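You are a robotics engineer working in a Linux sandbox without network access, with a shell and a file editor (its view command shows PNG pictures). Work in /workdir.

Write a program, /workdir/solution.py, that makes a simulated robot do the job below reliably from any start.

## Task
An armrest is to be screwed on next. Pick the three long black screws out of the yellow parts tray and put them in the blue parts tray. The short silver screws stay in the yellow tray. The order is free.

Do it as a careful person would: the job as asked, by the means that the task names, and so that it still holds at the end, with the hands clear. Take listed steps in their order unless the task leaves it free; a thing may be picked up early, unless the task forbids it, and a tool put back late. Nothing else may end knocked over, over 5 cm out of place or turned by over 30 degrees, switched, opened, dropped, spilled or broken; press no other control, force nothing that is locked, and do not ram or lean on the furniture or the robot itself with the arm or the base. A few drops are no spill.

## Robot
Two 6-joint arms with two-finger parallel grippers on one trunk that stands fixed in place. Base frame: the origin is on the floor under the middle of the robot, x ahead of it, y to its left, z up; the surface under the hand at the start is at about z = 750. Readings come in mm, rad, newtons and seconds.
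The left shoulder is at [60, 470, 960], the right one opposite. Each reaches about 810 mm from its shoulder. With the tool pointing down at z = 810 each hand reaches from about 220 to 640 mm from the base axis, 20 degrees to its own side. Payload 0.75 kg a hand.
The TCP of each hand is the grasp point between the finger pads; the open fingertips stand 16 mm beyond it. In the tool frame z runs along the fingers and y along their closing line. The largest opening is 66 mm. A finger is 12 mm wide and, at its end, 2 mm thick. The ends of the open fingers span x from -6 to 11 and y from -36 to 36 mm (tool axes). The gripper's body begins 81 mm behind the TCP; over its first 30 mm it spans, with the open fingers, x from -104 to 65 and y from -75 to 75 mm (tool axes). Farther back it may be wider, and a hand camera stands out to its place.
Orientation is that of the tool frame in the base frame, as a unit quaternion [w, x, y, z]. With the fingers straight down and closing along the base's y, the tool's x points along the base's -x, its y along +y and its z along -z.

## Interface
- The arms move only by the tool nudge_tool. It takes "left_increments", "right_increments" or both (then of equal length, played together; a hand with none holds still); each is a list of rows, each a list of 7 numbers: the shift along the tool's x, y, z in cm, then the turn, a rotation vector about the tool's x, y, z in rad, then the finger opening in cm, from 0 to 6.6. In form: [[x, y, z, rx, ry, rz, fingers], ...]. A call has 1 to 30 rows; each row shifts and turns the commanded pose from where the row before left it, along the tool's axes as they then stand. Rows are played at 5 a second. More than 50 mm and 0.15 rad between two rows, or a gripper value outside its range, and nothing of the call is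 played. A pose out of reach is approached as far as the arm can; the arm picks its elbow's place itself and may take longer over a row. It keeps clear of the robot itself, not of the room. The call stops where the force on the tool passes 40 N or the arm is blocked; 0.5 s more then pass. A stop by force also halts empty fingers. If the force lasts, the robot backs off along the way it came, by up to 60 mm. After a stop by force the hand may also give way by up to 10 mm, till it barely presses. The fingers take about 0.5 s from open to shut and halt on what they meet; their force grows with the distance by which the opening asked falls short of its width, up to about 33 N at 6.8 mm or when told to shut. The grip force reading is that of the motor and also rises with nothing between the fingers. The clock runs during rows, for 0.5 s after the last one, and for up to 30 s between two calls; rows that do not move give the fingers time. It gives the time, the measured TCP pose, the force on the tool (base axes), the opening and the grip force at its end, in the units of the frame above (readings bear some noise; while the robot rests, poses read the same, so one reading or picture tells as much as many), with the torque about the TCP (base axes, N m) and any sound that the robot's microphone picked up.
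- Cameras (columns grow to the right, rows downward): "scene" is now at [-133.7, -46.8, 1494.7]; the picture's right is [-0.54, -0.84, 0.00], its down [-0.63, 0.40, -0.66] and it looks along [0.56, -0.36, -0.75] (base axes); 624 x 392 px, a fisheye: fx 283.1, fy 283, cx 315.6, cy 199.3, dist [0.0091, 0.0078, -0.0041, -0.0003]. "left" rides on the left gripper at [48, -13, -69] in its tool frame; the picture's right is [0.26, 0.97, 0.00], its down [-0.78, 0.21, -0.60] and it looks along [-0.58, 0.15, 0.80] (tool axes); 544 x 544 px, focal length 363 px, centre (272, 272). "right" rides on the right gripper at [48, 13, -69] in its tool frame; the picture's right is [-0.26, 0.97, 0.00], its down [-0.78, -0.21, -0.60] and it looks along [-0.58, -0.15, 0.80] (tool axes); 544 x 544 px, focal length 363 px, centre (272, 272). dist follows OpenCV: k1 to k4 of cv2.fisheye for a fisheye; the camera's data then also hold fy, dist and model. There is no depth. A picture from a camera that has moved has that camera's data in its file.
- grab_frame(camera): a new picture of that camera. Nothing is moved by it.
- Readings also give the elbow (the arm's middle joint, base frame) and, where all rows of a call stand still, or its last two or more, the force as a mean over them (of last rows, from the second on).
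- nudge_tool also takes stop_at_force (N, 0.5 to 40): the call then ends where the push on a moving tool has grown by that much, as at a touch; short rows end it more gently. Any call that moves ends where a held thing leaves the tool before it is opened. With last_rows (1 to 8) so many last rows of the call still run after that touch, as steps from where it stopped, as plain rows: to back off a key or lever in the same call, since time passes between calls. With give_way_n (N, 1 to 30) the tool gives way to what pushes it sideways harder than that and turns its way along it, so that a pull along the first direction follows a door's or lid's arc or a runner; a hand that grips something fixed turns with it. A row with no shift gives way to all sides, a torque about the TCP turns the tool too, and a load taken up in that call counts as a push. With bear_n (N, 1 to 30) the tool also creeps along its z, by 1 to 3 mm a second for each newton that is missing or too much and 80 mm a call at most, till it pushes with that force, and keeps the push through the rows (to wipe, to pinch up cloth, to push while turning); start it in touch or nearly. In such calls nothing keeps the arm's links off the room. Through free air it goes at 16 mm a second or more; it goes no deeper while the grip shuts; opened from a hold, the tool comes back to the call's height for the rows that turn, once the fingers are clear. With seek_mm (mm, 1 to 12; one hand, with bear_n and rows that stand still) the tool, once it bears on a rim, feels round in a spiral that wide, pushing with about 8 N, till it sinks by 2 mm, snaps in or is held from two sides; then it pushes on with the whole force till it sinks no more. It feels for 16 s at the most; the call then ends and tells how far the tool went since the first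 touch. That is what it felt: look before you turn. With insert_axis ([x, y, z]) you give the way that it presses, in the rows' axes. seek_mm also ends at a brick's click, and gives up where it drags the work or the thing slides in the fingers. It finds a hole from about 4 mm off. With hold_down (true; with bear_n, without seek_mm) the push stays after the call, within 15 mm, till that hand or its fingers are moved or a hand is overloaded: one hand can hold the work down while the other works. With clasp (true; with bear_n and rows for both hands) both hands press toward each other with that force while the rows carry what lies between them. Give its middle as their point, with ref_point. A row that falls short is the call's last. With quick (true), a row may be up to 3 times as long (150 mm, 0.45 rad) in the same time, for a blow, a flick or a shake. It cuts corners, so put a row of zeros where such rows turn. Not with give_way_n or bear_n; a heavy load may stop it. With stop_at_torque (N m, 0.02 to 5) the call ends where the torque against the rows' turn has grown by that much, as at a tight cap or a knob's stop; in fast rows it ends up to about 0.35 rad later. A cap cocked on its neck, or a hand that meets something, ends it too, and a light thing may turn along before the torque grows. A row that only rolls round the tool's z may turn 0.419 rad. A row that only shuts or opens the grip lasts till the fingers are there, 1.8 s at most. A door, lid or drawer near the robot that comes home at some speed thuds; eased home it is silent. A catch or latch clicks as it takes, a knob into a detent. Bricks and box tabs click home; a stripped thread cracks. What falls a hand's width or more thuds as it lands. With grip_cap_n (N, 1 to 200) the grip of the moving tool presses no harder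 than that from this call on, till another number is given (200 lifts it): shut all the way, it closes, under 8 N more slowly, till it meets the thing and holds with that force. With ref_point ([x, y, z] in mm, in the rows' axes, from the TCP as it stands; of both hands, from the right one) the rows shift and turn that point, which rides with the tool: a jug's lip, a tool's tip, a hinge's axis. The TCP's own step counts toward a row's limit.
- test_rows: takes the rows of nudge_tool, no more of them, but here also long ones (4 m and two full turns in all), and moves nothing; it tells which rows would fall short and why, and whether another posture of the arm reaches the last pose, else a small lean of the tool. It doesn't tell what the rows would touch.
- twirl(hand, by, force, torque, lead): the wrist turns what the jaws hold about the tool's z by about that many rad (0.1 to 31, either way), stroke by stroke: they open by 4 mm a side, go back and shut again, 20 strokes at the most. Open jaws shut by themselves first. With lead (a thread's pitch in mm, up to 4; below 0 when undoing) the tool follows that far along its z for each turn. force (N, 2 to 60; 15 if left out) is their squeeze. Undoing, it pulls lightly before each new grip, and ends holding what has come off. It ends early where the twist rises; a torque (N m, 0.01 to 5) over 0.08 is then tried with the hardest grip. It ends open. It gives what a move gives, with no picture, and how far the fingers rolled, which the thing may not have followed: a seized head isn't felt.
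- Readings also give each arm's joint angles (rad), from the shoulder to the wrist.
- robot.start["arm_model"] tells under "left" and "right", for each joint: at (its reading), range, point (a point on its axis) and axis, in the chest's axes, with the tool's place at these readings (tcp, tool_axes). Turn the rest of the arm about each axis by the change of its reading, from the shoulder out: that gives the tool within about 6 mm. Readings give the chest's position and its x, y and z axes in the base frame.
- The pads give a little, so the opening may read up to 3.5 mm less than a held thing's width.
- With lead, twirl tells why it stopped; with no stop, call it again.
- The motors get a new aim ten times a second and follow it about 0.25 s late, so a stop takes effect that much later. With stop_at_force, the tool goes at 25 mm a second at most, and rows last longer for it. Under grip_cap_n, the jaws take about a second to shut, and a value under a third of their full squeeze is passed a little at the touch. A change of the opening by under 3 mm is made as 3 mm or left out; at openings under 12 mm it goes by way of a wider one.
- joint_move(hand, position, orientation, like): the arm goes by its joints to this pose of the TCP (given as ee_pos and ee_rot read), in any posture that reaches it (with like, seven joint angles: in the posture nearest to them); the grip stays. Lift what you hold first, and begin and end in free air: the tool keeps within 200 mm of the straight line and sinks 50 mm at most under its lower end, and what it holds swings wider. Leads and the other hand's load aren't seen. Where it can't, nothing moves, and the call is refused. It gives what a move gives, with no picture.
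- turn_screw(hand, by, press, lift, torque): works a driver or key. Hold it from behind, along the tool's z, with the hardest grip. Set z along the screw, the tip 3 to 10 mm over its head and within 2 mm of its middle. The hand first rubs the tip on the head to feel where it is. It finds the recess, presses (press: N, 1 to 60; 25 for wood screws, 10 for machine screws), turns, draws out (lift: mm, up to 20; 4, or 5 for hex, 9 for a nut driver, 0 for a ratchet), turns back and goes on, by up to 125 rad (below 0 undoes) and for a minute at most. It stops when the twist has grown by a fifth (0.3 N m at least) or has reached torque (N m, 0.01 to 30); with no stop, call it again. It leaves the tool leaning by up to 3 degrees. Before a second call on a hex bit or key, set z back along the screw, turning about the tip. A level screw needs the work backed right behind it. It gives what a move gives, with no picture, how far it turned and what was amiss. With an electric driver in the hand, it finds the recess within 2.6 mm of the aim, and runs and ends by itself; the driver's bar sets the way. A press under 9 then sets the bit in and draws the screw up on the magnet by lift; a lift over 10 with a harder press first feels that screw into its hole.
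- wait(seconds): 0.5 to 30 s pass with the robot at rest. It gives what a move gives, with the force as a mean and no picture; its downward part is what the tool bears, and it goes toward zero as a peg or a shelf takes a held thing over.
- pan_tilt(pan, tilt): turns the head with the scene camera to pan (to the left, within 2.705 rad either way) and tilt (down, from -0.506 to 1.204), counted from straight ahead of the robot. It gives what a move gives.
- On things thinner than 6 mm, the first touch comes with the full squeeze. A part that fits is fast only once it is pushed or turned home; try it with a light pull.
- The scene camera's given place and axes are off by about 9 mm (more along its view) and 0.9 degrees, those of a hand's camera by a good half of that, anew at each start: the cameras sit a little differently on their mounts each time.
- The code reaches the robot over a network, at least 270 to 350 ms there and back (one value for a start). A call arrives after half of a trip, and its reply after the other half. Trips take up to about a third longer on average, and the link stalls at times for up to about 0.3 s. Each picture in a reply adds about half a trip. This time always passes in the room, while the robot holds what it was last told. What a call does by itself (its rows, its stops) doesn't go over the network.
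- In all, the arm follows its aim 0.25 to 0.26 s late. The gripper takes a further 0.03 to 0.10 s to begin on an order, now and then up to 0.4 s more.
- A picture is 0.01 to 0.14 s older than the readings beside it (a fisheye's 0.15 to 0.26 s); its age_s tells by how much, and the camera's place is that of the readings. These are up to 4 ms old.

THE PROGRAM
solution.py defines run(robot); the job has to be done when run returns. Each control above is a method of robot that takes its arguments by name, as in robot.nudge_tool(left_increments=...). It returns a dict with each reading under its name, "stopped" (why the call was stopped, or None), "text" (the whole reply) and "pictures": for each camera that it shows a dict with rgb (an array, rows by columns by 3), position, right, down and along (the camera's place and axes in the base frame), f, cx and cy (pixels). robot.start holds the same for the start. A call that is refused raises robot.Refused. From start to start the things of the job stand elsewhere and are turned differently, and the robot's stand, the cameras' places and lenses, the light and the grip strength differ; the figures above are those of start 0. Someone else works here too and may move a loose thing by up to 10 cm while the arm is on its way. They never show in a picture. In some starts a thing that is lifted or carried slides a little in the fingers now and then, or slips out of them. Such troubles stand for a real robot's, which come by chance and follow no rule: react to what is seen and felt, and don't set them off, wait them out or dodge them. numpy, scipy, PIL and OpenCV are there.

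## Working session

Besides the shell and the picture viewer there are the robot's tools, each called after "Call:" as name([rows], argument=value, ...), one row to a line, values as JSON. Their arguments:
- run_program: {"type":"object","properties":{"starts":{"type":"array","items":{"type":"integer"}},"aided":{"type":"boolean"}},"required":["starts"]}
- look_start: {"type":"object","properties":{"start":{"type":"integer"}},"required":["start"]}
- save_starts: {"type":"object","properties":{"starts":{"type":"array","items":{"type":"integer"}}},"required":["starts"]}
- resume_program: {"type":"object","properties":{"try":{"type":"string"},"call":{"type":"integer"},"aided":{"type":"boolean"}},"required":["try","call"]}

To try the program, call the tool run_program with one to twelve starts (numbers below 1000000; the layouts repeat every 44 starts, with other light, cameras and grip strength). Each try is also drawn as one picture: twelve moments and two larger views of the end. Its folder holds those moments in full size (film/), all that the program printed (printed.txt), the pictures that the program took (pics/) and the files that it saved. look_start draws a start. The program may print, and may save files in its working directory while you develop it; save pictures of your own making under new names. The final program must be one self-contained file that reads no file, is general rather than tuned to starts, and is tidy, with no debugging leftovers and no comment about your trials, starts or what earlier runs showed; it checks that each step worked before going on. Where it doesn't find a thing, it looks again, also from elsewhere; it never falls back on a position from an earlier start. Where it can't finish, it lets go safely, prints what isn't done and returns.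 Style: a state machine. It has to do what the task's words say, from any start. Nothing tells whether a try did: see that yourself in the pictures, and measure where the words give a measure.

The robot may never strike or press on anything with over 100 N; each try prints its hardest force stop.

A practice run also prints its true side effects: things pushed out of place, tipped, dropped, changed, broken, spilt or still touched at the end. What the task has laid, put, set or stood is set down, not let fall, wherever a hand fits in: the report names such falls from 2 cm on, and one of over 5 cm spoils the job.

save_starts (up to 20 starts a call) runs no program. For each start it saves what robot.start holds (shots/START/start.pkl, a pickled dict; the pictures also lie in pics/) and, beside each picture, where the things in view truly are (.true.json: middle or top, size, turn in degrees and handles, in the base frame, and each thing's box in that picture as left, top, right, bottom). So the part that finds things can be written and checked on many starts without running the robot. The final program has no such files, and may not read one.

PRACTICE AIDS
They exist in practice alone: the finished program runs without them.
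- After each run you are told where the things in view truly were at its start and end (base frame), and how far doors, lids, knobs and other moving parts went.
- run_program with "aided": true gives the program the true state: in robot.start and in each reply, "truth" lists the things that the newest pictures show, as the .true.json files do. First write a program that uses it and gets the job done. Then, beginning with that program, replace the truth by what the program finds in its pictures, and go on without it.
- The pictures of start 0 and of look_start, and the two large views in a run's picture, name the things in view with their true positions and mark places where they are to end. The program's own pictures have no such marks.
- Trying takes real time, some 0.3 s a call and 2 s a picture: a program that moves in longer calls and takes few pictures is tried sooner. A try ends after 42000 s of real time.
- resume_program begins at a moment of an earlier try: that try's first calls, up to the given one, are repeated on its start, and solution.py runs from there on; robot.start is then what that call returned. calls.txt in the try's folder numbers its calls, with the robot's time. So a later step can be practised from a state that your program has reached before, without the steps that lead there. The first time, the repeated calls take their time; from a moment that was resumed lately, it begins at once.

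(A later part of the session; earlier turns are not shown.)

```bash
cd /workdir && wc -l src/*.py && cat src/a_head.py && cat src/b_vision.py
```

```text
  159 src/a_head.py
  402 src/b_vision.py
  223 src/c_arm.py
  220 src/d_plan.py
  347 src/e_job.py
   95 src/z_dev.py
 1446 total
"""Move the three long black screws from the yellow parts tray to the blue one.

The scene camera finds the two trays roughly. Everything finer comes from a hand camera, which is
calibrated on its own fingertips; the rim of a tray in the same picture tells how far the hand
truly lies from its reading. Where no one hand reaches both a screw and the blue tray, the screw
is laid on the bench for the other hand. Lengths are in mm and angles in rad, in the base frame
unless a name or comment says otherwise.
"""
from dataclasses import dataclass, replace
from enum import Enum, auto

import cv2
import numpy as np
from scipy.ndimage import map_coordinates
from scipy.optimize import least_squares
from scipy.spatial.transform import Rotation

# ---------------------------------------------------------------- the things and the hand

SCREWS_WANTED = 3
BENCH = 750.0
RIM = BENCH + 26.0
TRAY_FLOOR = BENCH + 4.0
TRAY_HALF = np.array([65.0, 50.0])
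TRAY_CORNER = 12.0
TRAY_WALL = (6.2, 3.5)             # how far inside the outline the wall ends, at the floor and the rim

SCREW_TILT = np.radians(10)        # a lying screw rests on its tip and the edge of its head
SHANK_HEIGHT = 4.7                 # of the middle of the shank over what the screw lies on
SHANK_PROFILE = [(-10.0, 2.3), (-9.3, 2.9), (10.0, 2.9)]           # (along the axis, radius)
HEAD_PROFILE = [(10.0, 5.6), (10.8, 6.3), (12.0, 6.1), (13.2, 4.7), (14.0, 2.4)]

TIP = np.array([3.5, 0.0, 16.0])   # the point between the fingertips, from the TCP in tool axes
UP = np.array([0.0, 0.0, 1.0])
FINGERS_DOWN = np.diag([-1.0, 1.0, -1.0])
WIDE_OPEN = 66.0
RELEASE_OPEN = 18.0
ON_SHANK, ON_HEAD = 6.0, 12.0


def turn(vector):
    return Rotation.from_rotvec(vector).as_matrix()


def turn_between(first, second):
    """The rotation vector, in the axes of `first`, that takes `first` to `second`."""
    return Rotation.from_matrix(first.T @ second).as_rotvec()


def length(vectors):
    return np.linalg.norm(vectors, axis=-1)


def unit(vectors):
    return vectors / np.maximum(length(vectors)[..., None], 1e-9)


def wrapped(angle):
    return (angle + np.pi) % (2 * np.pi) - np.pi


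def placed(points, x, y, yaw, z):
    """Points given in a thing's own frame, once it stands at x, y, z and is turned by yaw."""
    cos, sin = np.cos(yaw), np.sin(yaw)
    return points @ np.array([[cos, sin, 0], [-sin, cos, 0], [0, 0, 1]]) + [x, y, z]


def level_grid(middle, half_size, step, z):
    """A square of points at height z; x runs along its columns and y along its rows."""
    offsets = np.arange(-half_size, half_size + step / 2, step)
    x, y = np.meshgrid(middle[0] + offsets, middle[1] + offsets)
    return np.stack([x, y, np.full_like(x, z, dtype=float)], axis=-1)


def finger(side, opening, heights):
    """Corners of one finger's cross sections so far back from its end (from TIP, tool axes)."""
    return np.array([[x, side * (opening / 2 + y), -h] for h in heights
                     for x in (5.0 + 0.2 * h, -4.9 - 0.36 * h) for y in (0.1 * h, 1.7 + 0.445 * h)])


def fingers(opening, heights):
    return np.vstack([finger(side, opening, heights) for side in (-1, 1)])


def finger_root(side, opening):
    """Corners of the block that a finger stands on (from TIP, tool axes)."""
    return np.array([[x, side * (opening / 2 + y), -h] for y in (6, 38)
                     for x, h in [(15, 51), (19, 58), (20, 70), (-30, 70)]])


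def screw_part(profile):
    """Surface points of a turned part of a lying screw whose head points along +x."""
    around = np.linspace(0, 2 * np.pi, 16, endpoint=False)
    points = np.array([[u, r * np.cos(a), r * np.sin(a)] for u, r in profile for a in around])
    return points @ turn([0, -SCREW_TILT, 0]).T + SHANK_HEIGHT * UP


SCREW_PARTS = [screw_part(SHANK_PROFILE), screw_part(HEAD_PROFILE)]
SCREW_SURFACE = screw_part([(u, 2.9) for u in range(-10, 10, 2)] + HEAD_PROFILE)
SCREW_AXIS = np.array([np.cos(SCREW_TILT), 0.0, np.sin(SCREW_TILT)])
SCREW_ENDS = np.outer([-9.0, 11.0], SCREW_AXIS) + SHANK_HEIGHT * UP
SCREW_END_RADII = np.array([3.0, 6.5])
TRAY_TOP = np.array([[*(np.multiply(corner, TRAY_HALF - TRAY_CORNER)
                        + TRAY_CORNER * np.array([np.cos(a), np.sin(a)])), RIM - BENCH]
                     for k, corner in enumerate([(1, 1), (-1, 1), (-1, -1), (1, -1)])
                     for a in np.linspace(k, k + 1, 6) * np.pi / 2])
TRAY_BODY = np.vstack([TRAY_TOP, TRAY_TOP * [1, 1, 0]])


@dataclass
class Tray:
    colour: str
    xy: np.ndarray
    yaw: float

    def outside_by(self, points):
        """The level distance of points from the tray's outline, below zero inside it."""
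        cos, sin = np.cos(self.yaw), np.sin(self.yaw)
        local = (points[..., :2] - self.xy) @ np.array([[cos, -sin], [sin, cos]])
        beyond = np.abs(local) - (TRAY_HALF - TRAY_CORNER)
        return length(np.maximum(beyond, 0)) + np.minimum(beyond.max(axis=-1), 0) - TRAY_CORNER

    def mouth(self, margin):
        """The inner edge of the rim, drawn in by a margin."""
        inset = (TRAY_WALL[1] + margin) / TRAY_HALF
        return placed(TRAY_TOP * np.append(1 - inset, 1), *self.xy, self.yaw, BENCH)

    def holds(self, point):
        return bool(self.outside_by(point) < 0)


@dataclass(eq=False)
class Screw:
    xy: np.ndarray      # the middle of the shank
    yaw: float          # from the tip towards the head
    floor: float        # the height of what it lies on

    def placed(self, points):
        return placed(points, *self.xy, self.yaw, self.floor)

    def carried(self, before, after):
        """Where the screw is once the tray that it lies in has gone from one place to another."""
        turned = after.yaw - before.yaw
        xy = placed(np.append(self.xy - before.xy, 0), *after.xy, turned, 0)[:2]
        return replace(self, xy=xy, yaw=self.yaw + turned)


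def floor_under(point, trays):
    return TRAY_FLOOR if any(tray.holds(point) for tray in trays) else BENCH


class Setback(Exception):
    """A step did not work out as planned."""


class Slipped(Setback):
    """The screw has left the fingers."""


# ---------------------------------------------------------------- seeing

GLARE = 250.0


def camera_pose(picture):
    axes = np.array([picture["right"], picture["down"], picture["along"]], float).T
    return np.array(picture["position"], float), Rotation.from_matrix(axes).as_matrix()


class View:
    """A picture, with the measures of colour that tell the trays from the wood."""

    def __init__(self, picture):
        self.picture = picture
        smooth = cv2.GaussianBlur(picture["rgb"].astype(np.float32), (0, 0), 0.8)
        red, green, blue = np.log(smooth + 10).transpose(2, 0, 1)
        self.value = smooth.max(axis=2)
        self.colours = {"yellow": green - blue, "blue": blue - red}
        self.shades = {"yellow": green, "blue": blue}
        self.covered = np.zeros(self.value.shape, bool)
        self.darkness = -self.value / np.percentile(self.value, 85)
        self.lit = self.darkness < -0.3
        self.wood = {}

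    def project(self, points):
        raise NotImplementedError

    def sample(self, image, points):
        """What an image of this view holds where the points show; zero outside the picture."""
        pixels = self.project(points).astype(np.float32)
        return cv2.remap(image.astype(np.float32), pixels[..., 0], pixels[..., 1], cv2.INTER_LINEAR)

    def measure_wood(self):
        warm = self.lit & ~self.covered & (self.colours["blue"] < np.median(self.colours["blue"]))
        return {name: float(np.median(image[warm])) for name, image in self.colours.items()}

    def tray_mask(self, colour):
        if colour == "yellow":
            least = max(self.wood[colour] + 0.25, 0.45)
        else:
            least = min(self.wood[colour] + 0.75, 0.3)
        return (self.colours[colour] > least) & self.lit & ~self.covered


class SceneView(View):
    """A picture of the fisheye on the head."""

    def __init__(self, picture):
        super().__init__(picture)
        self.centre, self.axes = camera_pose(picture)
        self.covered = ~self.lit
        bench = level_grid([500, 0], 200, 5, BENCH)
        warm = self.sample(self.colours["blue"], bench) < -0.2
        warm &= self.sample(self.lit, bench) > 0.9
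        self.wood = {name: float(np.median(self.sample(image, bench)[warm])) if warm.any() else 0.0
                     for name, image in self.colours.items()}

    def bare(self, points):
        """Which points show bare wood."""
        return np.all([np.abs(self.sample(self.colours[name], points) - self.wood[name]) < 0.15
                       for name in self.wood] + [self.sample(self.lit, points) > 0.9], axis=0)

    def project(self, points):
        picture = self.picture
        seen = (points - self.centre) @ self.axes
        angle = np.arctan2(np.linalg.norm(seen[..., :2], axis=-1), seen[..., 2])
        radius = angle * (1 + sum(k * angle ** (2 * i + 2) for i, k in enumerate(picture["dist"])))
        return (unit(seen[..., :2]) * radius[..., None] * [picture["f"], picture["fy"]]
                + [picture["cx"] - 0.5, picture["cy"] - 0.5])


class HandView(View):
    """A picture of a hand camera.

    `fault` is what the arm's reading is wrong by: a tilt about x, a tilt about y and a height.
    The level place and heading of the fingertips are taken as read, so that whatever is found in
    the picture is found where this hand has to go to reach it.
    """

    def __init__(self, picture, arm):
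        super().__init__(picture)
        self.read_tip, self.read_rot, self.opening = arm.read_tip, arm.read_rot, arm.opening
        self.camera_axes, self.wood = arm.camera_axes, arm.wood
        self.fault = arm.fault.copy()
        self.mount(arm.camera_place)

    def mount(self, camera_place):
        self.camera_place = camera_place
        covered = np.zeros(self.value.shape, np.uint8)
        for side in (-1, 1):
            for part in (finger(side, self.opening, (0, 55)), finger_root(side, self.opening)):
                fill_hull(covered, self.pinhole((part - camera_place) @ self.camera_axes))
        self.covered = grown(covered, 3)

    def keep_to(self, corners):
        """Count all that does not show through an opening as hidden."""
        opening = np.zeros(self.value.shape, np.uint8)
        fill_hull(opening, self.project(corners))
        self.covered = self.covered | (opening == 0)

    def hand(self, fault=None):
        """The true place of the fingertips and the true tool axes."""
        fault = self.fault if fault is None else fault
        return self.read_tip + fault[2] * UP, turn([fault[0], fault[1], 0]) @ self.read_rot

    def camera(self, fault=None):
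        tip, rot = self.hand(fault)
        return tip + rot @ self.camera_place, rot @ self.camera_axes

    @property
    def centre(self):
        return self.camera()[0]

    def pinhole(self, seen):
        picture = self.picture
        return (seen[..., :2] / np.maximum(seen[..., 2:], 5.0) * picture["f"]
                + [picture["cx"] - 0.5, picture["cy"] - 0.5])

    def project(self, points, fault=None):
        centre, axes = self.camera(fault)
        return self.pinhole((points - centre) @ axes)

    def scale_at(self, point):
        """How many pixels a millimetre takes up at a point."""
        centre, axes = self.camera()
        return self.picture["f"] / max((point - centre) @ axes[:, 2], 50.0)

    def on_level(self, pixel, z):
        """The point at height z that shows at a pixel; None if the pixel looks too near level."""
        picture = self.picture
        centre, axes = self.camera()
        ray = unit(axes @ [pixel[0] + 0.5 - picture["cx"], pixel[1] + 0.5 - picture["cy"],
                           picture["f"]])
        return centre + ray * (z - centre[2]) / ray[2] if ray[2] < -0.25 else None

    def shows(self, pixels):
        """Which pixels lie within the picture and are not hidden by the fingers."""
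        columns, rows = np.round(pixels).astype(int).T
        height, width = self.covered.shape
        inside = (columns > 1) & (columns < width - 2) & (rows > 1) & (rows < height - 2)
        return inside & ~self.covered[rows.clip(0, height - 1), columns.clip(0, width - 1)]


def grown(mask, pixels):
    return cv2.dilate(mask.astype(np.uint8), np.ones((2 * int(pixels) + 1,) * 2, np.uint8)) > 0


def fill_hull(image, pixels):
    hull = cv2.convexHull(np.round(np.clip(pixels, -9000, 9000) * 8).astype(np.int32))
    cv2.fillConvexPoly(image, hull, 1, shift=3)


def outline(parts, to_pixels, spacing):
    """Model points along the outline of some convex parts, with their outward normals in pixels."""
    hulls, found = [], []
    for corners in parts:
        pixels = to_pixels(corners)
        order = cv2.convexHull(pixels.astype(np.float32), returnPoints=False)[:, 0]
        order = np.append(order, order[0])
        edges = np.diff(pixels[order], axis=0)
        run = np.append(0, np.cumsum(np.linalg.norm(edges, axis=1)))
        along = np.arange(spacing / 2, run[-1], max(spacing, run[-1] / 400))
        points = np.stack([np.interp(along, run, axis) for axis in corners[order].T], axis=1)
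        normals = unit(edges[np.searchsorted(run, along) - 1] @ np.array([[0, -1], [1, 0]]))
        hulls.append(pixels[order].astype(np.float32))
        found.append((points, normals))
    for i, (points, normals) in enumerate(found):
        free = np.array([all(cv2.pointPolygonTest(hull, tuple(pixel), True) < -1.5
                             for j, hull in enumerate(hulls) if j != i)
                         for pixel in to_pixels(points).tolist()], bool)
        found[i] = points[free], normals[free]
    return np.vstack([points for points, _ in found]), np.vstack([normals for _, normals in found])


def fit_outline(parts, to_pixels, image, usable, guess, prior, spread, reaches, spacing=4.0,
                tolerance=1.3):
    """Fit a model's outline to the edges where `image` falls off outwards.

    to_pixels(parameters, points) draws the model and usable(points, pixels) tells which points
    count. Each round looks for edges within one of `reaches` (pixels). Returns the parameters,
    the number of outline points in view and the share of them that lie on an edge.
    """
    best, in_view, misses = np.array(guess, float), 0, np.array([])
    for reach in reaches:
        points, normals = outline(parts, lambda p: to_pixels(best, p), spacing)
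        pixels = to_pixels(best, points)
        keep = usable(points, pixels)
        points, normals, pixels, in_view = points[keep], normals[keep], pixels[keep], keep.sum()
        if in_view < 6:
            return best, in_view, 0.0
        steps = np.arange(-reach - 1, reach + 1.1, 0.5)
        line = pixels[:, None] + normals[:, None] * steps[:, None]
        profile = map_coordinates(image, [line[..., 1], line[..., 0]], order=1, mode="nearest")
        fall = -np.gradient(profile, axis=1)
        fall *= usable(np.repeat(points, len(steps), axis=0), line.reshape(-1, 2)).reshape(fall.shape)
        peak = fall[:, 1:-1].argmax(axis=1) + 1
        before, at, after = (fall[np.arange(in_view), peak + k] for k in (-1, 0, 1))
        shift = np.clip(0.5 * (before - after) / np.minimum(before - 2 * at + after, -1e-6), -1, 1)
        edges = pixels + normals * (steps[peak] + 0.5 * shift)[:, None]
        clear = at > 0.012

        def residuals(parameters):
            off = ((edges - to_pixels(parameters, points)) * normals).sum(axis=1)[clear]
            softness = max(0.8, reach / 4)
            robust = np.sign(off) * np.sqrt(np.log1p((off / softness) ** 2))
            return np.concatenate([robust, (parameters - prior) / spread])

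        best = least_squares(residuals, best, x_scale=spread, max_nfev=12).x
        misses = ((edges - to_pixels(best, points)) * normals).sum(axis=1)[clear]
    return best, in_view, float((np.abs(misses) < tolerance).sum() / in_view)


def find_camera_place(view):
    """Where the camera truly sits on the hand, from the fingertips in its picture, or None."""
    span, nominal = 30.0, view.camera_place
    parts = [finger(side, view.opening, (0, span)) for side in (-1, 1)]

    def to_pixels(place, points):
        return view.pinhole((points - place) @ view.camera_axes)

    def usable(points, pixels):
        return (points[:, 2] > 1 - span) & (np.abs(pixels - 272) < 268).all(axis=1)

    fits = [fit_outline(parts, to_pixels, view.darkness, usable, nominal + offset, nominal,
                        np.full(3, 8.0), (30, 15, 6, 3))
            for offset in ([0, 0, 0], [0, 0, -8], [0, 0, 8], [7, 0, 0], [-7, 0, 0])]
    place, _, share = max(fits, key=lambda fit: fit[2])
    return place if share > 0.7 else None


def spot_tray(view, colour, middle, half_size, last=None):
    """The best rough place for a tray around `middle`, and the share of it seen in its colour."""
    step = 3.0
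    grid, mask = level_grid(middle, half_size, step, RIM - 2), view.tray_mask(colour)
    coloured = view.sample(mask, grid)
    other = view.sample(view.lit & ~view.covered & ~mask & (view.value < GLARE), grid)
    window = level_grid([0, 0], 108, step, 0)
    best = None
    for yaw in np.arange(-90, 90, 5) * np.pi / 180 + (last.yaw if last else 0):
        outside = Tray(colour, np.zeros(2), yaw).outside_by(window)
        body = (outside < 0) / np.count_nonzero(outside < 0)
        halo = ((outside > 6) & (outside < 30)) / np.count_nonzero(outside < 0)
        seen, bare, spilt = (cv2.filter2D(image, -1, kernel, borderType=cv2.BORDER_CONSTANT)
                             for image, kernel in ((coloured, body), (other, body), (coloured, halo)))
        score = seen - 0.5 * bare - 0.5 * spilt
        if last:
            score -= 0.0003 * np.linalg.norm(grid[..., :2] - last.xy, axis=-1)
            score -= 0.04 * abs(yaw - last.yaw)
        cell = np.unravel_index(score.argmax(), score.shape)
        if best is None or score[cell] > best[0]:
            best = score[cell], Tray(colour, grid[cell][:2], yaw), float(seen[cell])
    return best[1:]


def fit_tray(view, tray):
    """Fit the rim of a tray that shows nearly whole. Returns it with the reading's fault, or None."""
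    def to_pixels(parameters, points):
        return view.project(placed(points, *parameters[:3], BENCH), parameters[3:])

    def usable(_, pixels):
        return view.shows(pixels)

    colour = view.colours[tray.colour]
    prior = np.array([*tray.xy, tray.yaw, *view.fault])
    spread = np.array([20, 20, 0.15, 0.04, 0.04, 8])
    rough, _, _ = fit_outline([TRAY_TOP], to_pixels, colour, usable, prior, prior, spread,
                              (40, 26, 16, 10), spacing=6.0)
    fine, in_view, share = fit_outline([TRAY_TOP], to_pixels,
                                       colour + 0.7 * view.shades[tray.colour], usable,
                                       rough, prior, spread, (8, 4, 2), spacing=6.0)
    rim = to_pixels(fine, TRAY_TOP).astype(np.float32)
    if 6.0 * in_view < 0.6 * cv2.arcLength(rim, True) or share < 0.65:
        return None
    mask = view.tray_mask(tray.colour)
    body = np.zeros(mask.shape, np.uint8)
    fill_hull(body, to_pixels(fine, TRAY_BODY))
    if (mask & (body > 0)).sum() < 0.85 * (mask & grown(body, 30)).sum() + 1:
        return None
    return Tray(tray.colour, fine[:2], fine[2]), fine[3:]


def dark_patches(view, around):
    """How much darker than its ground each pixel is, for things of a screw's width near a place."""
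    size = int(16 * view.scale_at(np.append(around, BENCH))) | 1
    ground = cv2.morphologyEx(view.value, cv2.MORPH_CLOSE,
                              cv2.getStructuringElement(cv2.MORPH_ELLIPSE, (size, size)))
    return np.clip((0.7 - (view.value + 2) / (ground + 2)) / 0.25, 0, 1) * ~view.covered


def find_black_screws(view, trays, around, radius):
    """The black screws that lie within `radius` of a place."""
    dark = dark_patches(view, around)
    count, labels, boxes, middles = cv2.connectedComponentsWithStats((dark > 0.5).astype(np.uint8))
    screws = []
    for label in range(1, count):
        spot = view.on_level(middles[label], TRAY_FLOOR + SHANK_HEIGHT)
        if spot is None or length(spot[:2] - around) > radius:
            continue
        scale = view.scale_at(spot)
        if not 45 < boxes[label, cv2.CC_STAT_AREA] / scale ** 2 < 900:
            continue
        left = grown(labels == label, 2) * dark
        while left.sum() / scale ** 2 > 45:
            guess = Screw(spot[:2], 0.0, floor_under(spot, trays))
            screw = match_screw(view, left, guess, np.arange(24) * np.pi / 12)
            if screw is None or not stands_out(view, screw):
                break
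            left = left * ~grown(screw_shape(view, screw, dark.shape), 2)
            if all(length(screw.xy - other.xy) > 5 for other in screws):
                screws.append(screw)
    return screws


def track_screw(view, last, trays):
    """A known screw in a close view, where a wall or a finger may hide much of it; or None."""
    for tray in trays:
        if tray.holds(last.xy):
            view.keep_to(tray.mouth(2.0))
    screw = match_screw(view, dark_patches(view, last.xy), last, np.linspace(-0.3, 0.3, 5))
    return screw if screw and length(screw.xy - last.xy) < 16 else None


def find_silver_screws(view, tray, black):
    """The other small, sharp things in a tray. Each is given twice, crosswise, for want of a heading."""
    grid = level_grid(tray.xy, 80, 1.0, TRAY_FLOOR + 4)
    colour = view.sample(view.colours[tray.colour], grid)
    inside = tray.outside_by(grid) < -11
    detail = np.abs(colour - cv2.GaussianBlur(colour, (0, 0), 1.5)) / np.median(colour[inside])
    inside &= ~grown(view.sample(view.covered, grid) > 0, 4)
    for screw in black:
        inside &= length(grid[..., :2] - screw.placed(2 * SCREW_AXIS)[:2]) > 17
    detail = cv2.GaussianBlur(detail, (0, 0), 2.5) * inside
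    sharp = detail > max(0.09, 0.6 * detail.max())
    middles = cv2.connectedComponentsWithStats(sharp.astype(np.uint8))[3][1:]
    return [Screw(grid[0, 0, :2] + middle, yaw, TRAY_FLOOR)
            for middle in middles for yaw in (0, np.pi / 2)]


def screw_shape(view, screw, size, origin=(0, 0)):
    shape = np.zeros(size, np.uint8)
    for part in SCREW_PARTS:
        fill_hull(shape, view.project(screw.placed(part)) - origin)
    return shape > 0


def match_screw(view, dark, guess, turns):
    """The lying screw near `guess`, turned by one of `turns`, that best explains what is dark."""
    middle = guess.placed(SHANK_HEIGHT * UP)
    anchor, scale = view.project(middle), view.scale_at(middle)
    half, margin = int(24 * scale), int(44 * scale)
    column, row = np.round(anchor).astype(int)
    if not (0 <= row < dark.shape[0] and 0 <= column < dark.shape[1]):
        return None
    window = np.s_[max(row - margin, 0):row + margin, max(column - margin, 0):column + margin]
    patch, known = dark[window].astype(np.float32), (~view.covered[window]).astype(np.float32)
    rows, columns = np.mgrid[:dark.shape[0], :dark.shape[1]][(slice(None), *window)]
    away = np.hypot(rows - row, columns - column) / scale
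    best = (0.0,)
    for yaw in guess.yaw + turns:
        shape = screw_shape(view, replace(guess, yaw=yaw), (2 * half + 1,) * 2, anchor - half)
        body, halo = (part / np.float32(shape.sum())
                      for part in (shape, grown(shape, 1.75 * scale) & ~shape))
        filled, visible, spilt = (cv2.filter2D(image, -1, kernel, borderType=cv2.BORDER_CONSTANT)
                                  for image, kernel in ((patch, body), (known, body), (patch, halo)))
        score = filled - 0.7 * (visible - filled) - 0.4 * spilt - (away / 35) ** 2
        cell = np.unravel_index(score.argmax(), score.shape)
        if score[cell] > best[0]:
            best = score[cell], yaw, (columns[cell], rows[cell])
    middle = view.on_level(best[2], middle[2]) if best[0] > 0.15 else None
    if middle is None:
        return None
    screw, share = fit_screw(view, Screw(middle[:2], best[1], guess.floor))
    shape = screw_shape(view, screw, dark.shape)
    seen = shape & ~view.covered
    if share < 0.45 or seen.sum() < 0.25 * shape.sum() + 1 or dark[seen].mean() < 0.6:
        return None
    return screw


def stands_out(view, screw):
    """Whether most of a screw shows, with much lighter ground around it, unlike a shadow or a slot."""
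    shape = screw_shape(view, screw, view.value.shape)
    scale = view.scale_at(np.append(screw.xy, screw.floor))
    seen = shape & ~view.covered
    around = grown(shape, 3.5 * scale) & ~grown(shape, 1.75 * scale) & ~view.covered
    lighter = view.value[around] + 4 > 1.9 * (np.median(view.value[seen]) + 4)
    return seen.sum() > 0.55 * shape.sum() and lighter.sum() > 0.65 * around.sum()


def fit_screw(view, screw):
    """Fit a screw's outline near `screw`. Returns it with the share of its outline on edges."""
    def to_pixels(parameters, points):
        return view.project(placed(points, *parameters, screw.floor))

    prior = np.array([*screw.xy, screw.yaw])
    fit, _, share = fit_outline(SCREW_PARTS, to_pixels, view.darkness,
                                lambda _, pixels: view.shows(pixels), prior, prior,
                                np.array([5, 5, 0.15]), (7, 4, 3), spacing=2.5, tolerance=2.0)
    return Screw(fit[:2], fit[2], screw.floor), share
```

```bash
cd /workdir && cat src/c_arm.py && cat src/d_plan.py
```

```text
# ---------------------------------------------------------------- moving

# What friction lets each joint differ from its aim by, from the waist to the wrist's roll. A joint
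# that turns forward sits at the first figure and one that turns back at the second.
LAG_FORWARD = np.array([-0.003, -0.002, -0.007, -0.004, -0.004, -0.004])
LAG_BACK = np.array([0.003, 0.038, 0.007, 0.004, 0.004, 0.004])
ROW_SHIFT, ROW_TURN, ROWS_PER_CALL = 45.0, 0.14, 30
PRESS = 5.0                 # how far under a floor the fingertips aim, so that they rest on it
GIVE = 1.5                  # and how far the reading then follows them under it


class Chain:
    """The links of an arm: waist, shoulder, elbow, and a wrist that rolls, bends and rolls."""

    def __init__(self, start, hand):
        model = start["arm_model"][hand]
        shoulder, elbow, wrist = np.array(model["point"])[[1, 3, 5]]
        self.shoulder = shoulder + start["chest position"]
        self.upper_arm, self.forearm = length(elbow - shoulder), length(wrist - elbow)
        self.hand = TIP + [0, 0, length(model["tcp"] - wrist)]
        self.lowest_shoulder = (np.arccos(unit(elbow - shoulder)[2])
                                + model["range"][1][1] - model["at"][1])

    def stretch(self, tip, rot):
        """The distance from the shoulder to the wrist."""
        return length(tip - rot @ self.hand - self.shoulder)

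    def pose(self, joints):
        waist, shoulder, elbow = joints[:3]
        upper, fore = (Rotation.from_euler("ZY", [waist, angle]).as_matrix()
                       for angle in (shoulder, shoulder + elbow))
        rot = fore @ Rotation.from_euler("ZYZ", joints[3:]).as_matrix()
        wrist = self.shoulder + upper[:, 2] * self.upper_arm + fore[:, 2] * self.forearm
        return wrist + rot @ self.hand, rot

    def joints(self, tip, rot):
        """The joint angles for one pose or many; out of reach, for the nearest to it."""
        a, b = self.upper_arm, self.forearm
        wrist = tip - rot @ self.hand - self.shoulder
        span = np.clip(length(wrist), 100, a + b - 5)
        waist = np.arctan2(wrist[..., 1], wrist[..., 0])
        shoulder = (np.arctan2(length(wrist[..., :2]), wrist[..., 2])
                    - np.arccos((a * a + span * span - b * b) / (2 * a * span)))
        elbow = np.arccos((span * span - a * a - b * b) / (2 * a * b))
        fore = Rotation.from_euler("ZY", np.stack([waist, shoulder + elbow], axis=-1)).as_matrix()
        m = np.swapaxes(fore, -1, -2) @ rot
        return np.stack([waist, shoulder, elbow, np.arctan2(m[..., 1, 2], m[..., 0, 2]),
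                         np.arccos(np.clip(m[..., 2, 2], -1, 1)),
                         np.arctan2(m[..., 2, 1], -m[..., 2, 0])], axis=-1)


class Arm:
    """One arm with its camera. `tip` and `rot` are where it truly is, as far as that is known."""

    def __init__(self, robot, hand):
        self.robot, self.hand = robot, hand
        self.chain = Chain(robot.start, hand)
        self.fault, self.height_bias = np.zeros(3), 0.0
        self.read(robot.start)
        self.aim, self.lag = (self.read_tip, self.read_rot), np.zeros(6)
        self.asked_opening, self.holding = WIDE_OPEN, False
        centre, axes = camera_pose(robot.start["pictures"][hand])
        self.camera_axes = self.read_rot.T @ axes
        self.stated_place = self.camera_place = (centre - self.read_tip) @ self.read_rot
        self.calibrated, self.wood = False, None

    def read(self, reply):
        w, x, y, z = reply[f"{self.hand}_ee_rot"]
        self.read_rot = Rotation.from_quat([x, y, z, w]).as_matrix()
        self.read_tip = reply[f"{self.hand}_ee_pos"] + self.read_rot @ TIP
        self.opening = reply[f"{self.hand}_grip_width"]

    @property
    def tip(self):
        return self.read_tip + self.fault[2] * UP

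    @property
    def rot(self):
        return turn([*self.fault[:2], 0]) @ self.read_rot

    def as_read(self, tips, rots):
        """What the arm reads when it truly is at one pose or many."""
        return tips - self.fault[2] * UP, turn([*self.fault[:2], 0]).T @ rots

    def look(self):
        picture = self.robot.grab_frame(camera=self.hand)["pictures"][self.hand]
        centre, axes = camera_pose(picture)
        self.read_rot = axes @ self.camera_axes.T
        self.read_tip = centre - self.read_rot @ self.stated_place
        view = HandView(picture, self)
        if not self.calibrated and not self.holding:
            place = find_camera_place(view)
            if place is not None:
                self.camera_place, self.calibrated = place, True
                view.mount(place)
        if self.wood is None:
            self.wood = view.wood = view.measure_wood()
        return view

    def take_bearings(self, fault):
        """Adopt the fault that a tray's rim has shown, less what touches have shown to be wrong."""
        self.fault = fault - self.height_bias * UP

    def note_touch(self, early):
        """Learn from a touch on a clear floor that came so many mm earlier than foreseen."""
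        change = np.clip(early - np.clip(early, -1.5, 1.5), -7, 7)
        self.height_bias += change
        self.fault = self.fault - change * UP

    def move(self, tip, rot, opening=None, pace=40.0, press=0.0):
        """Take the fingertips along a straight line, at about `pace` mm a row.

        With `press` the shoulder then aims so many mm lower, so that they come to rest on what is
        there. Friction can read as a force that stops a call, so a stopped move is tried again.
        """
        if opening is not None:
            self.asked_opening = opening
        for _ in range(2 if tip[2] < self.tip[2] - 5 else 4):
            aims, lag = self.path(*self.as_read(tip, rot), pace)
            if press:
                joints = self.chain.joints(*aims[-1])
                lower = np.array([0, press / length((tip - self.chain.shoulder)[:2]), 0, 0, 0, 0])
                aims, lag = aims + [self.chain.pose(joints + lower)] * 2, lag - lower
            if self.play(aims):
                self.lag = lag
                if not press:
                    self.correct_aim()
                return
            if self.holding:
                self.grip(0.0)
        raise Setback(f"the {self.hand} arm was stopped")

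    def touch_down(self, tip, rot):
        """Lower the fingers until they rest on something. Returns how much higher than `tip` that is."""
        for depth in (0.0, 4.0, 8.0):
            self.move(tip - depth * UP, rot, pace=8.0, press=PRESS)
            early = self.tip[2] - tip[2] + GIVE
            if early > GIVE + 1.7 - PRESS - depth:
                break
        return early

    def grip(self, opening, sway=0.0):
        """Open or shut the fingers in steps.

        A finger that slides on a light tray takes it along. So the wrist can swing the fingertips by
        up to `sway` mm along their closing line, in step with that finger, which then stays put.
        """
        self.asked_opening = opening
        for sway in (sway, 0.0, 0.0):
            count = int(abs(opening - self.opening) / 3.2) + 1
            steps = [*np.linspace(self.opening, opening, count).clip(0, WIDE_OPEN)[1:], opening, opening]
            (tip, rot), hand = self.aim, self.chain.hand
            shifts = np.sign(sway) * np.minimum(np.abs(self.opening - np.array(steps)) / 2 + 1, abs(sway))
            swung = [rot @ turn([-shift / hand[2], 0, 0]) for shift in shifts]
            if self.play([(tip + (now - rot) @ hand, now) for now in swung], steps):
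                return
        raise Setback(f"the {self.hand} fingers were stopped")

    def path(self, tip, rot, pace):
        """The aims that lead the reading to a pose despite friction, and the joints' lag there."""
        chain, lag = self.chain, self.lag
        first, last = chain.joints(self.read_tip, self.read_rot), chain.joints(tip, rot)
        rows = max(length(tip - self.read_tip) / pace, np.abs(last - first).max() / 0.16)
        aims, before = [], first
        for part in (1 - np.cos(np.linspace(0, np.pi, int(1.3 * rows) + 4)[1:])) / 2:
            joints = chain.joints(self.read_tip + part * (tip - self.read_tip),
                                  chain.pose(first + part * (last - first))[1])
            lag = np.clip(lag - 12 * (joints - before), LAG_FORWARD, LAG_BACK)
            aims.append(chain.pose(joints - lag))
            before = joints
        return aims + aims[-1:], lag

    def play(self, aims, openings=None):
        """Send the aim through these poses. Returns whether all rows were played."""
        rows, openings = [], openings or [self.asked_opening] * len(aims)
        for (tip, rot), (next_tip, next_rot), opening in zip([self.aim] + aims, aims, openings):
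            shift = next_tip - next_rot @ TIP - tip + rot @ TIP
            twist = turn_between(rot, next_rot)
            count = int(max(length(shift) / ROW_SHIFT, length(twist) / ROW_TURN)) + 1
            rows += [[*(shift @ rot @ turn(twist * k / count) / count / 10).tolist(),
                      *(twist / count).tolist(), opening / 10] for k in range(count)]
        whole = True
        for call in np.array_split(np.array(rows), -(-len(rows) // ROWS_PER_CALL)):
            reply = self.robot.nudge_tool(**{f"{self.hand}_increments": call.tolist()})
            self.read(reply)
            whole = not reply["stopped"] and "out of reach" not in reply["text"]
            if not whole:
                break
        if whole:
            self.aim = aims[-1]
        else:
            self.aim, self.lag = (self.read_tip, self.read_rot), np.zeros(6)
        if self.holding and self.opening < 1.0:
            self.holding = False
            raise Slipped("the screw slipped out of the fingers")
        return whole

    def correct_aim(self):
        """Rows only change the aim, so keep the record of it in step with where the arm rests.

        The lag is steady only where the shoulder has been sinking; elsewhere just gross errors count.
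        """
        tip, rot = self.chain.pose(self.chain.joints(self.read_tip, self.read_rot) - self.lag)
        error = tip - self.aim[0]
        if self.lag[1] == LAG_FORWARD[1] or length(error) > 12:
            self.aim = (self.aim[0] + 0.7 * error,
                        self.aim[1] @ turn(0.7 * turn_between(self.aim[1], rot)))

    def rise(self, height):
        """Lift the fingertips straight up to a height, without bending the elbow."""
        if self.tip[2] < height - 3:
            tip = np.append(self.tip[:2], height)
            outward = unit((tip - self.chain.shoulder) * [1, 1, 0])
            bend = self.chain.stretch(self.tip, self.rot) - self.chain.stretch(tip, self.rot)
            self.move(tip + (bend + 0.5) * outward, self.rot, pace=20.0)

    def park(self):
        place = np.array([330.0, 400.0 * np.sign(self.chain.shoulder[1]), 1005.0])
        if length(self.tip - place) > 30:
            self.rise(RIM + 60)
            self.move(place, FINGERS_DOWN, WIDE_OPEN)


# ---------------------------------------------------------------- planning

# The lowest corners of the hand's body: its camera, its rail and its bracket (from TIP, tool axes).
HAND_BODY = np.array([[x, side * y, z] for side in (-1, 1) for x, y, z in
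                      [(57, 30, -85), (15, 75, -97), (-25, 75, -97), (-107, 25, -106)]], float)
SURVEY_RAY = np.array([-np.sin(0.35), 0.0, np.cos(0.35)])     # clear of the fingers, tool axes
SURVEY_DISTANCE = 220.0
GRIP_PLACES = (-3.0, 0.0, 7.5, 10.5)      # along a screw's axis: two on the shank, two at the head
GRASP_OPENINGS = (13.0, 16.0, 19.0, 23.0)
WORST_COST = 30.0


@dataclass
class Plan:
    tip: np.ndarray
    rot: np.ndarray
    opening: float
    cost: float

    def raised(self, height):
        """The place so much higher, back along the fingers' line."""
        return self.tip + height * self.rot[:, 2] / self.rot[2, 2]

    def following(self, before, after):
        """The same pose with respect to a screw that is now seen at another place."""
        turned = wrapped(after.yaw - before.yaw)
        tip = placed(self.tip - [*before.xy, 0], *after.xy, turned, 0)
        return replace(self, tip=tip, rot=turn(turned * UP) @ self.rot)


def hand_turns(arm, point, heading, sideways):
    """Tool orientations of all headings, upright or leaning outward and up to `sideways` off that."""
    outward = np.arctan2(*(point[:2] - arm.chain.shoulder[:2])[::-1])
    leans = [np.zeros(3)] + [lean * np.array([np.sin(way), -np.cos(way), 0])
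                             for way in outward + np.arange(-sideways, sideways + 0.1, np.pi / 9)
                             for lean in np.radians(np.arange(4, 45, 4))]
    headings = turn(np.outer(heading + np.arange(36) * np.pi / 18, UP)) @ FINGERS_DOWN
    return (turn(leans)[:, None] @ headings).reshape(-1, 3, 3)


def carried_points(points, tips, rots):
    """Points of the hand (from TIP, tool axes) for each of many poses."""
    return tips[:, None] + points @ np.swapaxes(rots, 1, 2)


def excess(value, limit, scale):
    return (np.maximum(value - limit, 0) / scale) ** 2


def posture_cost(arm, tips, rots):
    """How hard poses are on the arm: stretched out, leaning, or near the end of the wrist's roll."""
    read = arm.as_read(tips, rots)
    stretch, joints = arm.chain.stretch(*read), arm.chain.joints(*read)
    spare, roll = arm.chain.lowest_shoulder - joints[:, 1], np.abs(joints[:, 5])
    cost = (excess(stretch, 550, 25) + excess(stretch, 580, 8) + excess(-spare, -0.07, 0.03)
            + excess(np.arccos(-rots[:, 2, 2].clip(-1, 1)), 0, 0.5) + excess(roll, 1.6, 1.5))
    return np.where((stretch < 596) & (spare > 0.025) & (roll < 2.85), cost, np.inf)


def wall_gap(points, trays, target):
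    """The room between points and the walls of the trays, for a hand that works at `target`."""
    gap, above = np.inf, points[..., 2] - RIM
    for tray in trays:
        level = tray.outside_by(points)
        if tray.holds(target):
            level = -level - np.interp(points[..., 2], (TRAY_FLOOR, RIM), TRAY_WALL)
        gap = np.minimum(gap, np.where(above > 0, np.hypot(np.maximum(level, 0), above), level))
    return gap


def finger_gap(tips, rots, opening, trays, target):
    edges = fingers(opening, [0, *np.arange(12, 42, 1.5), *range(42, 72, 3)])
    return wall_gap(carried_points(edges, tips, rots), trays, target).min(axis=1)


def crowding_cost(tips, rots, opening, trays, screws, target, ease):
    """How much nearer than `ease` the open fingers come to walls and screws; likewise the body."""
    gap = finger_gap(tips, rots, opening, trays, target)
    cost = np.where(gap > -0.5, excess(-gap, -ease, 0.4 * ease), np.inf)
    ends = carried_points(fingers(opening, (0, 6, 12)), tips, rots)
    for screw in screws:
        gaps = length(ends[:, :, None] - screw.placed(SCREW_ENDS)) - SCREW_END_RADII
        cost += excess(-gaps.min(axis=(1, 2)), -ease, 0.5 * ease)
    body = carried_points(HAND_BODY, tips, rots)
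    room = body[..., 2] - BENCH
    for tray in trays:
        room = np.minimum(room, np.maximum(tray.outside_by(body) - 15, body[..., 2] - RIM))
    return cost + excess(-room.min(axis=1), -18, 4)


def cheapest(tips, rots, opening, cost, further_cost, best=None):
    """The best pose, or None. `further_cost` is slow, so it is asked only while it can matter."""
    order = np.argsort(cost)
    for batch in np.array_split(order, len(order) // 300 + 1):
        limit = best.cost if best else WORST_COST
        if cost[batch[0]] >= limit:
            break
        total = cost[batch] + further_cost(tips[batch], rots[batch], opening)
        if total.min() < limit:
            best = Plan(tips[batch[total.argmin()]], rots[batch[total.argmin()]], opening, total.min())
    return best


def roll_cost(arm, tips, rots):
    """How far the wrist has to roll from where it is."""
    now = arm.chain.joints(arm.tip, arm.rot)[5]
    return 0.1 * np.abs(arm.chain.joints(tips, rots)[:, 5] - now)


def plan_survey(arm, point, shunned=()):
    """A pose whose camera looks steeply down on a point, not from the `shunned` orientations."""
    rots = hand_turns(arm, point, 0.0, 0.0)
    rays = rots @ SURVEY_RAY
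    tips = [*point[:2], TRAY_FLOOR] - SURVEY_DISTANCE * rays - rots @ arm.camera_place
    cost = (posture_cost(arm, tips, rots) + excess(np.arccos(-rays[:, 2].clip(-1, 1)), 0.15, 0.25)
            + roll_cost(arm, tips, rots))
    for rot in shunned:
        cost += 8 * np.maximum(rots[:, :, 0] @ rot[:, 0], 0) ** 2
    return cheapest(tips, rots, WIDE_OPEN, cost, lambda tips, *_: excess(-tips[:, 2], -RIM - 70, 10))


def grounded(tips, rots, opening, floor):
    """One pose or many, moved along the fingers' line until the lower one's end is on the floor."""
    drop = 5.0 * np.abs(rots[..., 2, 0]) + (opening / 2 + 1.7) * np.abs(rots[..., 2, 1])
    return tips + ((floor + drop - tips[..., 2]) / rots[..., 2, 2])[..., None] * rots[..., 2]


def beside_pads(points):
    """How far points (from TIP, tool axes) lie outside the width of the fingers."""
    x, back = points[..., 0], -points[..., 2]
    return np.maximum(x - 5.0 - 0.2 * back, -4.9 - 0.36 * back - x)


def plan_grasp(arm, screw, trays, others, shunned=()):
    """A pose with the shank or the head between the open fingers and their ends on the floor."""
    turns = hand_turns(arm, screw.xy, screw.yaw, np.pi)
    along = turn(screw.yaw * UP) @ SCREW_AXIS
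    turns = turns[np.abs(turns[:, :, 1] @ along) < 0.65]
    grips = screw.placed(SHANK_HEIGHT * UP + np.outer(GRIP_PLACES, SCREW_AXIS))
    tips, rots = np.repeat(grips, len(turns), axis=0), np.tile(turns, (len(grips), 1, 1))
    tips = grounded(tips, rots, ON_SHANK, screw.floor)

    def from_hand(points):
        return (screw.placed(points) - tips[:, None]) @ rots

    surface = from_hand(SCREW_SURFACE)
    between = beside_pads(surface) < 2.5
    low = np.where(between, surface[..., 1], np.inf).min(axis=1)
    high = np.where(between, surface[..., 1], -np.inf).max(axis=1)
    tips += (low + high)[:, None] / 2 * rots[:, :, 1]
    head = from_hand(SCREW_ENDS[1:])[:, 0]
    on_head = beside_pads(head) < 0
    tips = grounded(tips, rots, np.where(on_head, ON_HEAD, ON_SHANK), screw.floor)
    axis = from_hand(np.linspace(*SCREW_ENDS, 11))
    depths = np.where(beside_pads(axis) < 0, -axis[..., 2], 0)
    depth = np.where(on_head, depths[:, -1] - 0.7, depths.max(axis=1))
    cost = (excess(np.abs(rots[:, :, 1] @ along), 0, 0.3) + excess(np.abs(rots[:, 2, 1]), 0, 0.4)
            + np.where(depth > 1.5, excess(-depth, -4.2, 0.9), np.inf) + 0.5 * on_head
            + excess(-np.abs(beside_pads(head)), -3.5, 2) + excess(np.abs(head[:, 0]), 11, 4))
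    for rot in shunned:
        cost += 3 * np.exp(np.einsum("nij,ij->n", rots, rot) * 6 - 18)

    def further_cost(tips, rots, opening):
        ends = screw.placed(SCREW_ENDS)
        rays = unit(carried_points(arm.camera_place[None], tips, rots) - ends)
        at_rim = ends + rays * (RIM - 0.1 - ends[:, 2:]) / np.maximum(rays[..., 2:], 0.1)
        hidden = wall_gap(at_rim, trays, screw.xy) < [0, 3]
        return (crowding_cost(tips, rots, opening, trays, others, screw.xy, 6.0)
                + hidden @ [2, 8] + 12 * hidden.all(axis=1)
                + excess(np.arccos(rays[:, 0, 2].clip(-1, 1)), 0.5, 0.4))

    best = None
    for opening in GRASP_OPENINGS:
        resting, room = grounded(tips, rots, opening, screw.floor), (opening - high + low) / 2
        tightness = np.where(room > 0.8, excess(-room, -5, 1.5) + 0.1 * room, np.inf)
        total = cost + tightness + posture_cost(arm, resting, rots)
        best = cheapest(resting, rots, opening, total, further_cost, best)
    return best


def plan_set_down(arm, held, spots, trays, others):
    """A pose that lays a screw with its ends at `held` (from TIP, tool axes) on one of the spots."""
    turns = hand_turns(arm, spots[0], 0.0, np.pi / 9)
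    heights = (turns @ held.T)[:, 2] - SCREW_END_RADII
    lowest = np.minimum(heights.min(axis=1), (turns @ fingers(ON_SHANK, [0]).T)[:, 2].min(axis=1))
    fall = (heights - lowest[:, None]).mean(axis=1)
    offsets = np.column_stack([-(turns @ held.mean(axis=0))[:, :2], -lowest])
    tips, rots = (spots[:, None] + offsets).reshape(-1, 3), np.tile(turns, (len(spots), 1, 1))
    cost = (posture_cost(arm, tips, rots) + roll_cost(arm, tips, rots)
            + np.tile(excess(fall, 0, 4), len(spots)) + excess(np.abs(rots[:, 2, 1]), 0, 0.5))

    def further_cost(tips, rots, opening):
        ends = carried_points(held, tips, rots)
        gap = (wall_gap(ends, trays, spots[0]) - SCREW_END_RADII).min(axis=1)
        cost = crowding_cost(tips, rots, opening, trays, others, spots[0], 13.0) + excess(-gap, -14, 5)
        for screw in others:
            apart = length(ends[:, :, None] - screw.placed(SCREW_ENDS)).min(axis=(1, 2))
            cost += excess(-apart, -25, 7)
        return cost

    return cheapest(tips, rots, RELEASE_OPEN, cost, further_cost)


def handover_spot(scene, arms, trays):
    """A place on the bare bench, well clear of its edges and the trays, that both hands reach."""
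    step = 5.0
    grid = level_grid(np.mean([tray.xy for tray in trays], axis=0), 260, step, BENCH)
    bare = np.pad(cv2.medianBlur(scene.bare(grid).astype(np.uint8), 5), 1)
    room = step * cv2.distanceTransform(bare, cv2.DIST_L2, 5)[1:-1, 1:-1]
    room = np.min([room] + [tray.outside_by(grid) for tray in trays], axis=0)
    reach = np.max([length(grid[..., :2] - arm.chain.shoulder[:2]) for arm in arms], axis=0)
    cost = np.where(room > 30, excess(reach, 570, 50) + excess(-room, -70, 10), np.inf)
    return grid.reshape(-1, 3)[cost.argmin()] if np.isfinite(cost.min()) else None


def spots_in(tray):
    spots = np.array([[x, y, 0] for x in (0, -19, 19, -38, 38) for y in (0, -20, 20)], float)
    return placed(spots, *tray.xy, tray.yaw, TRAY_FLOOR)
```

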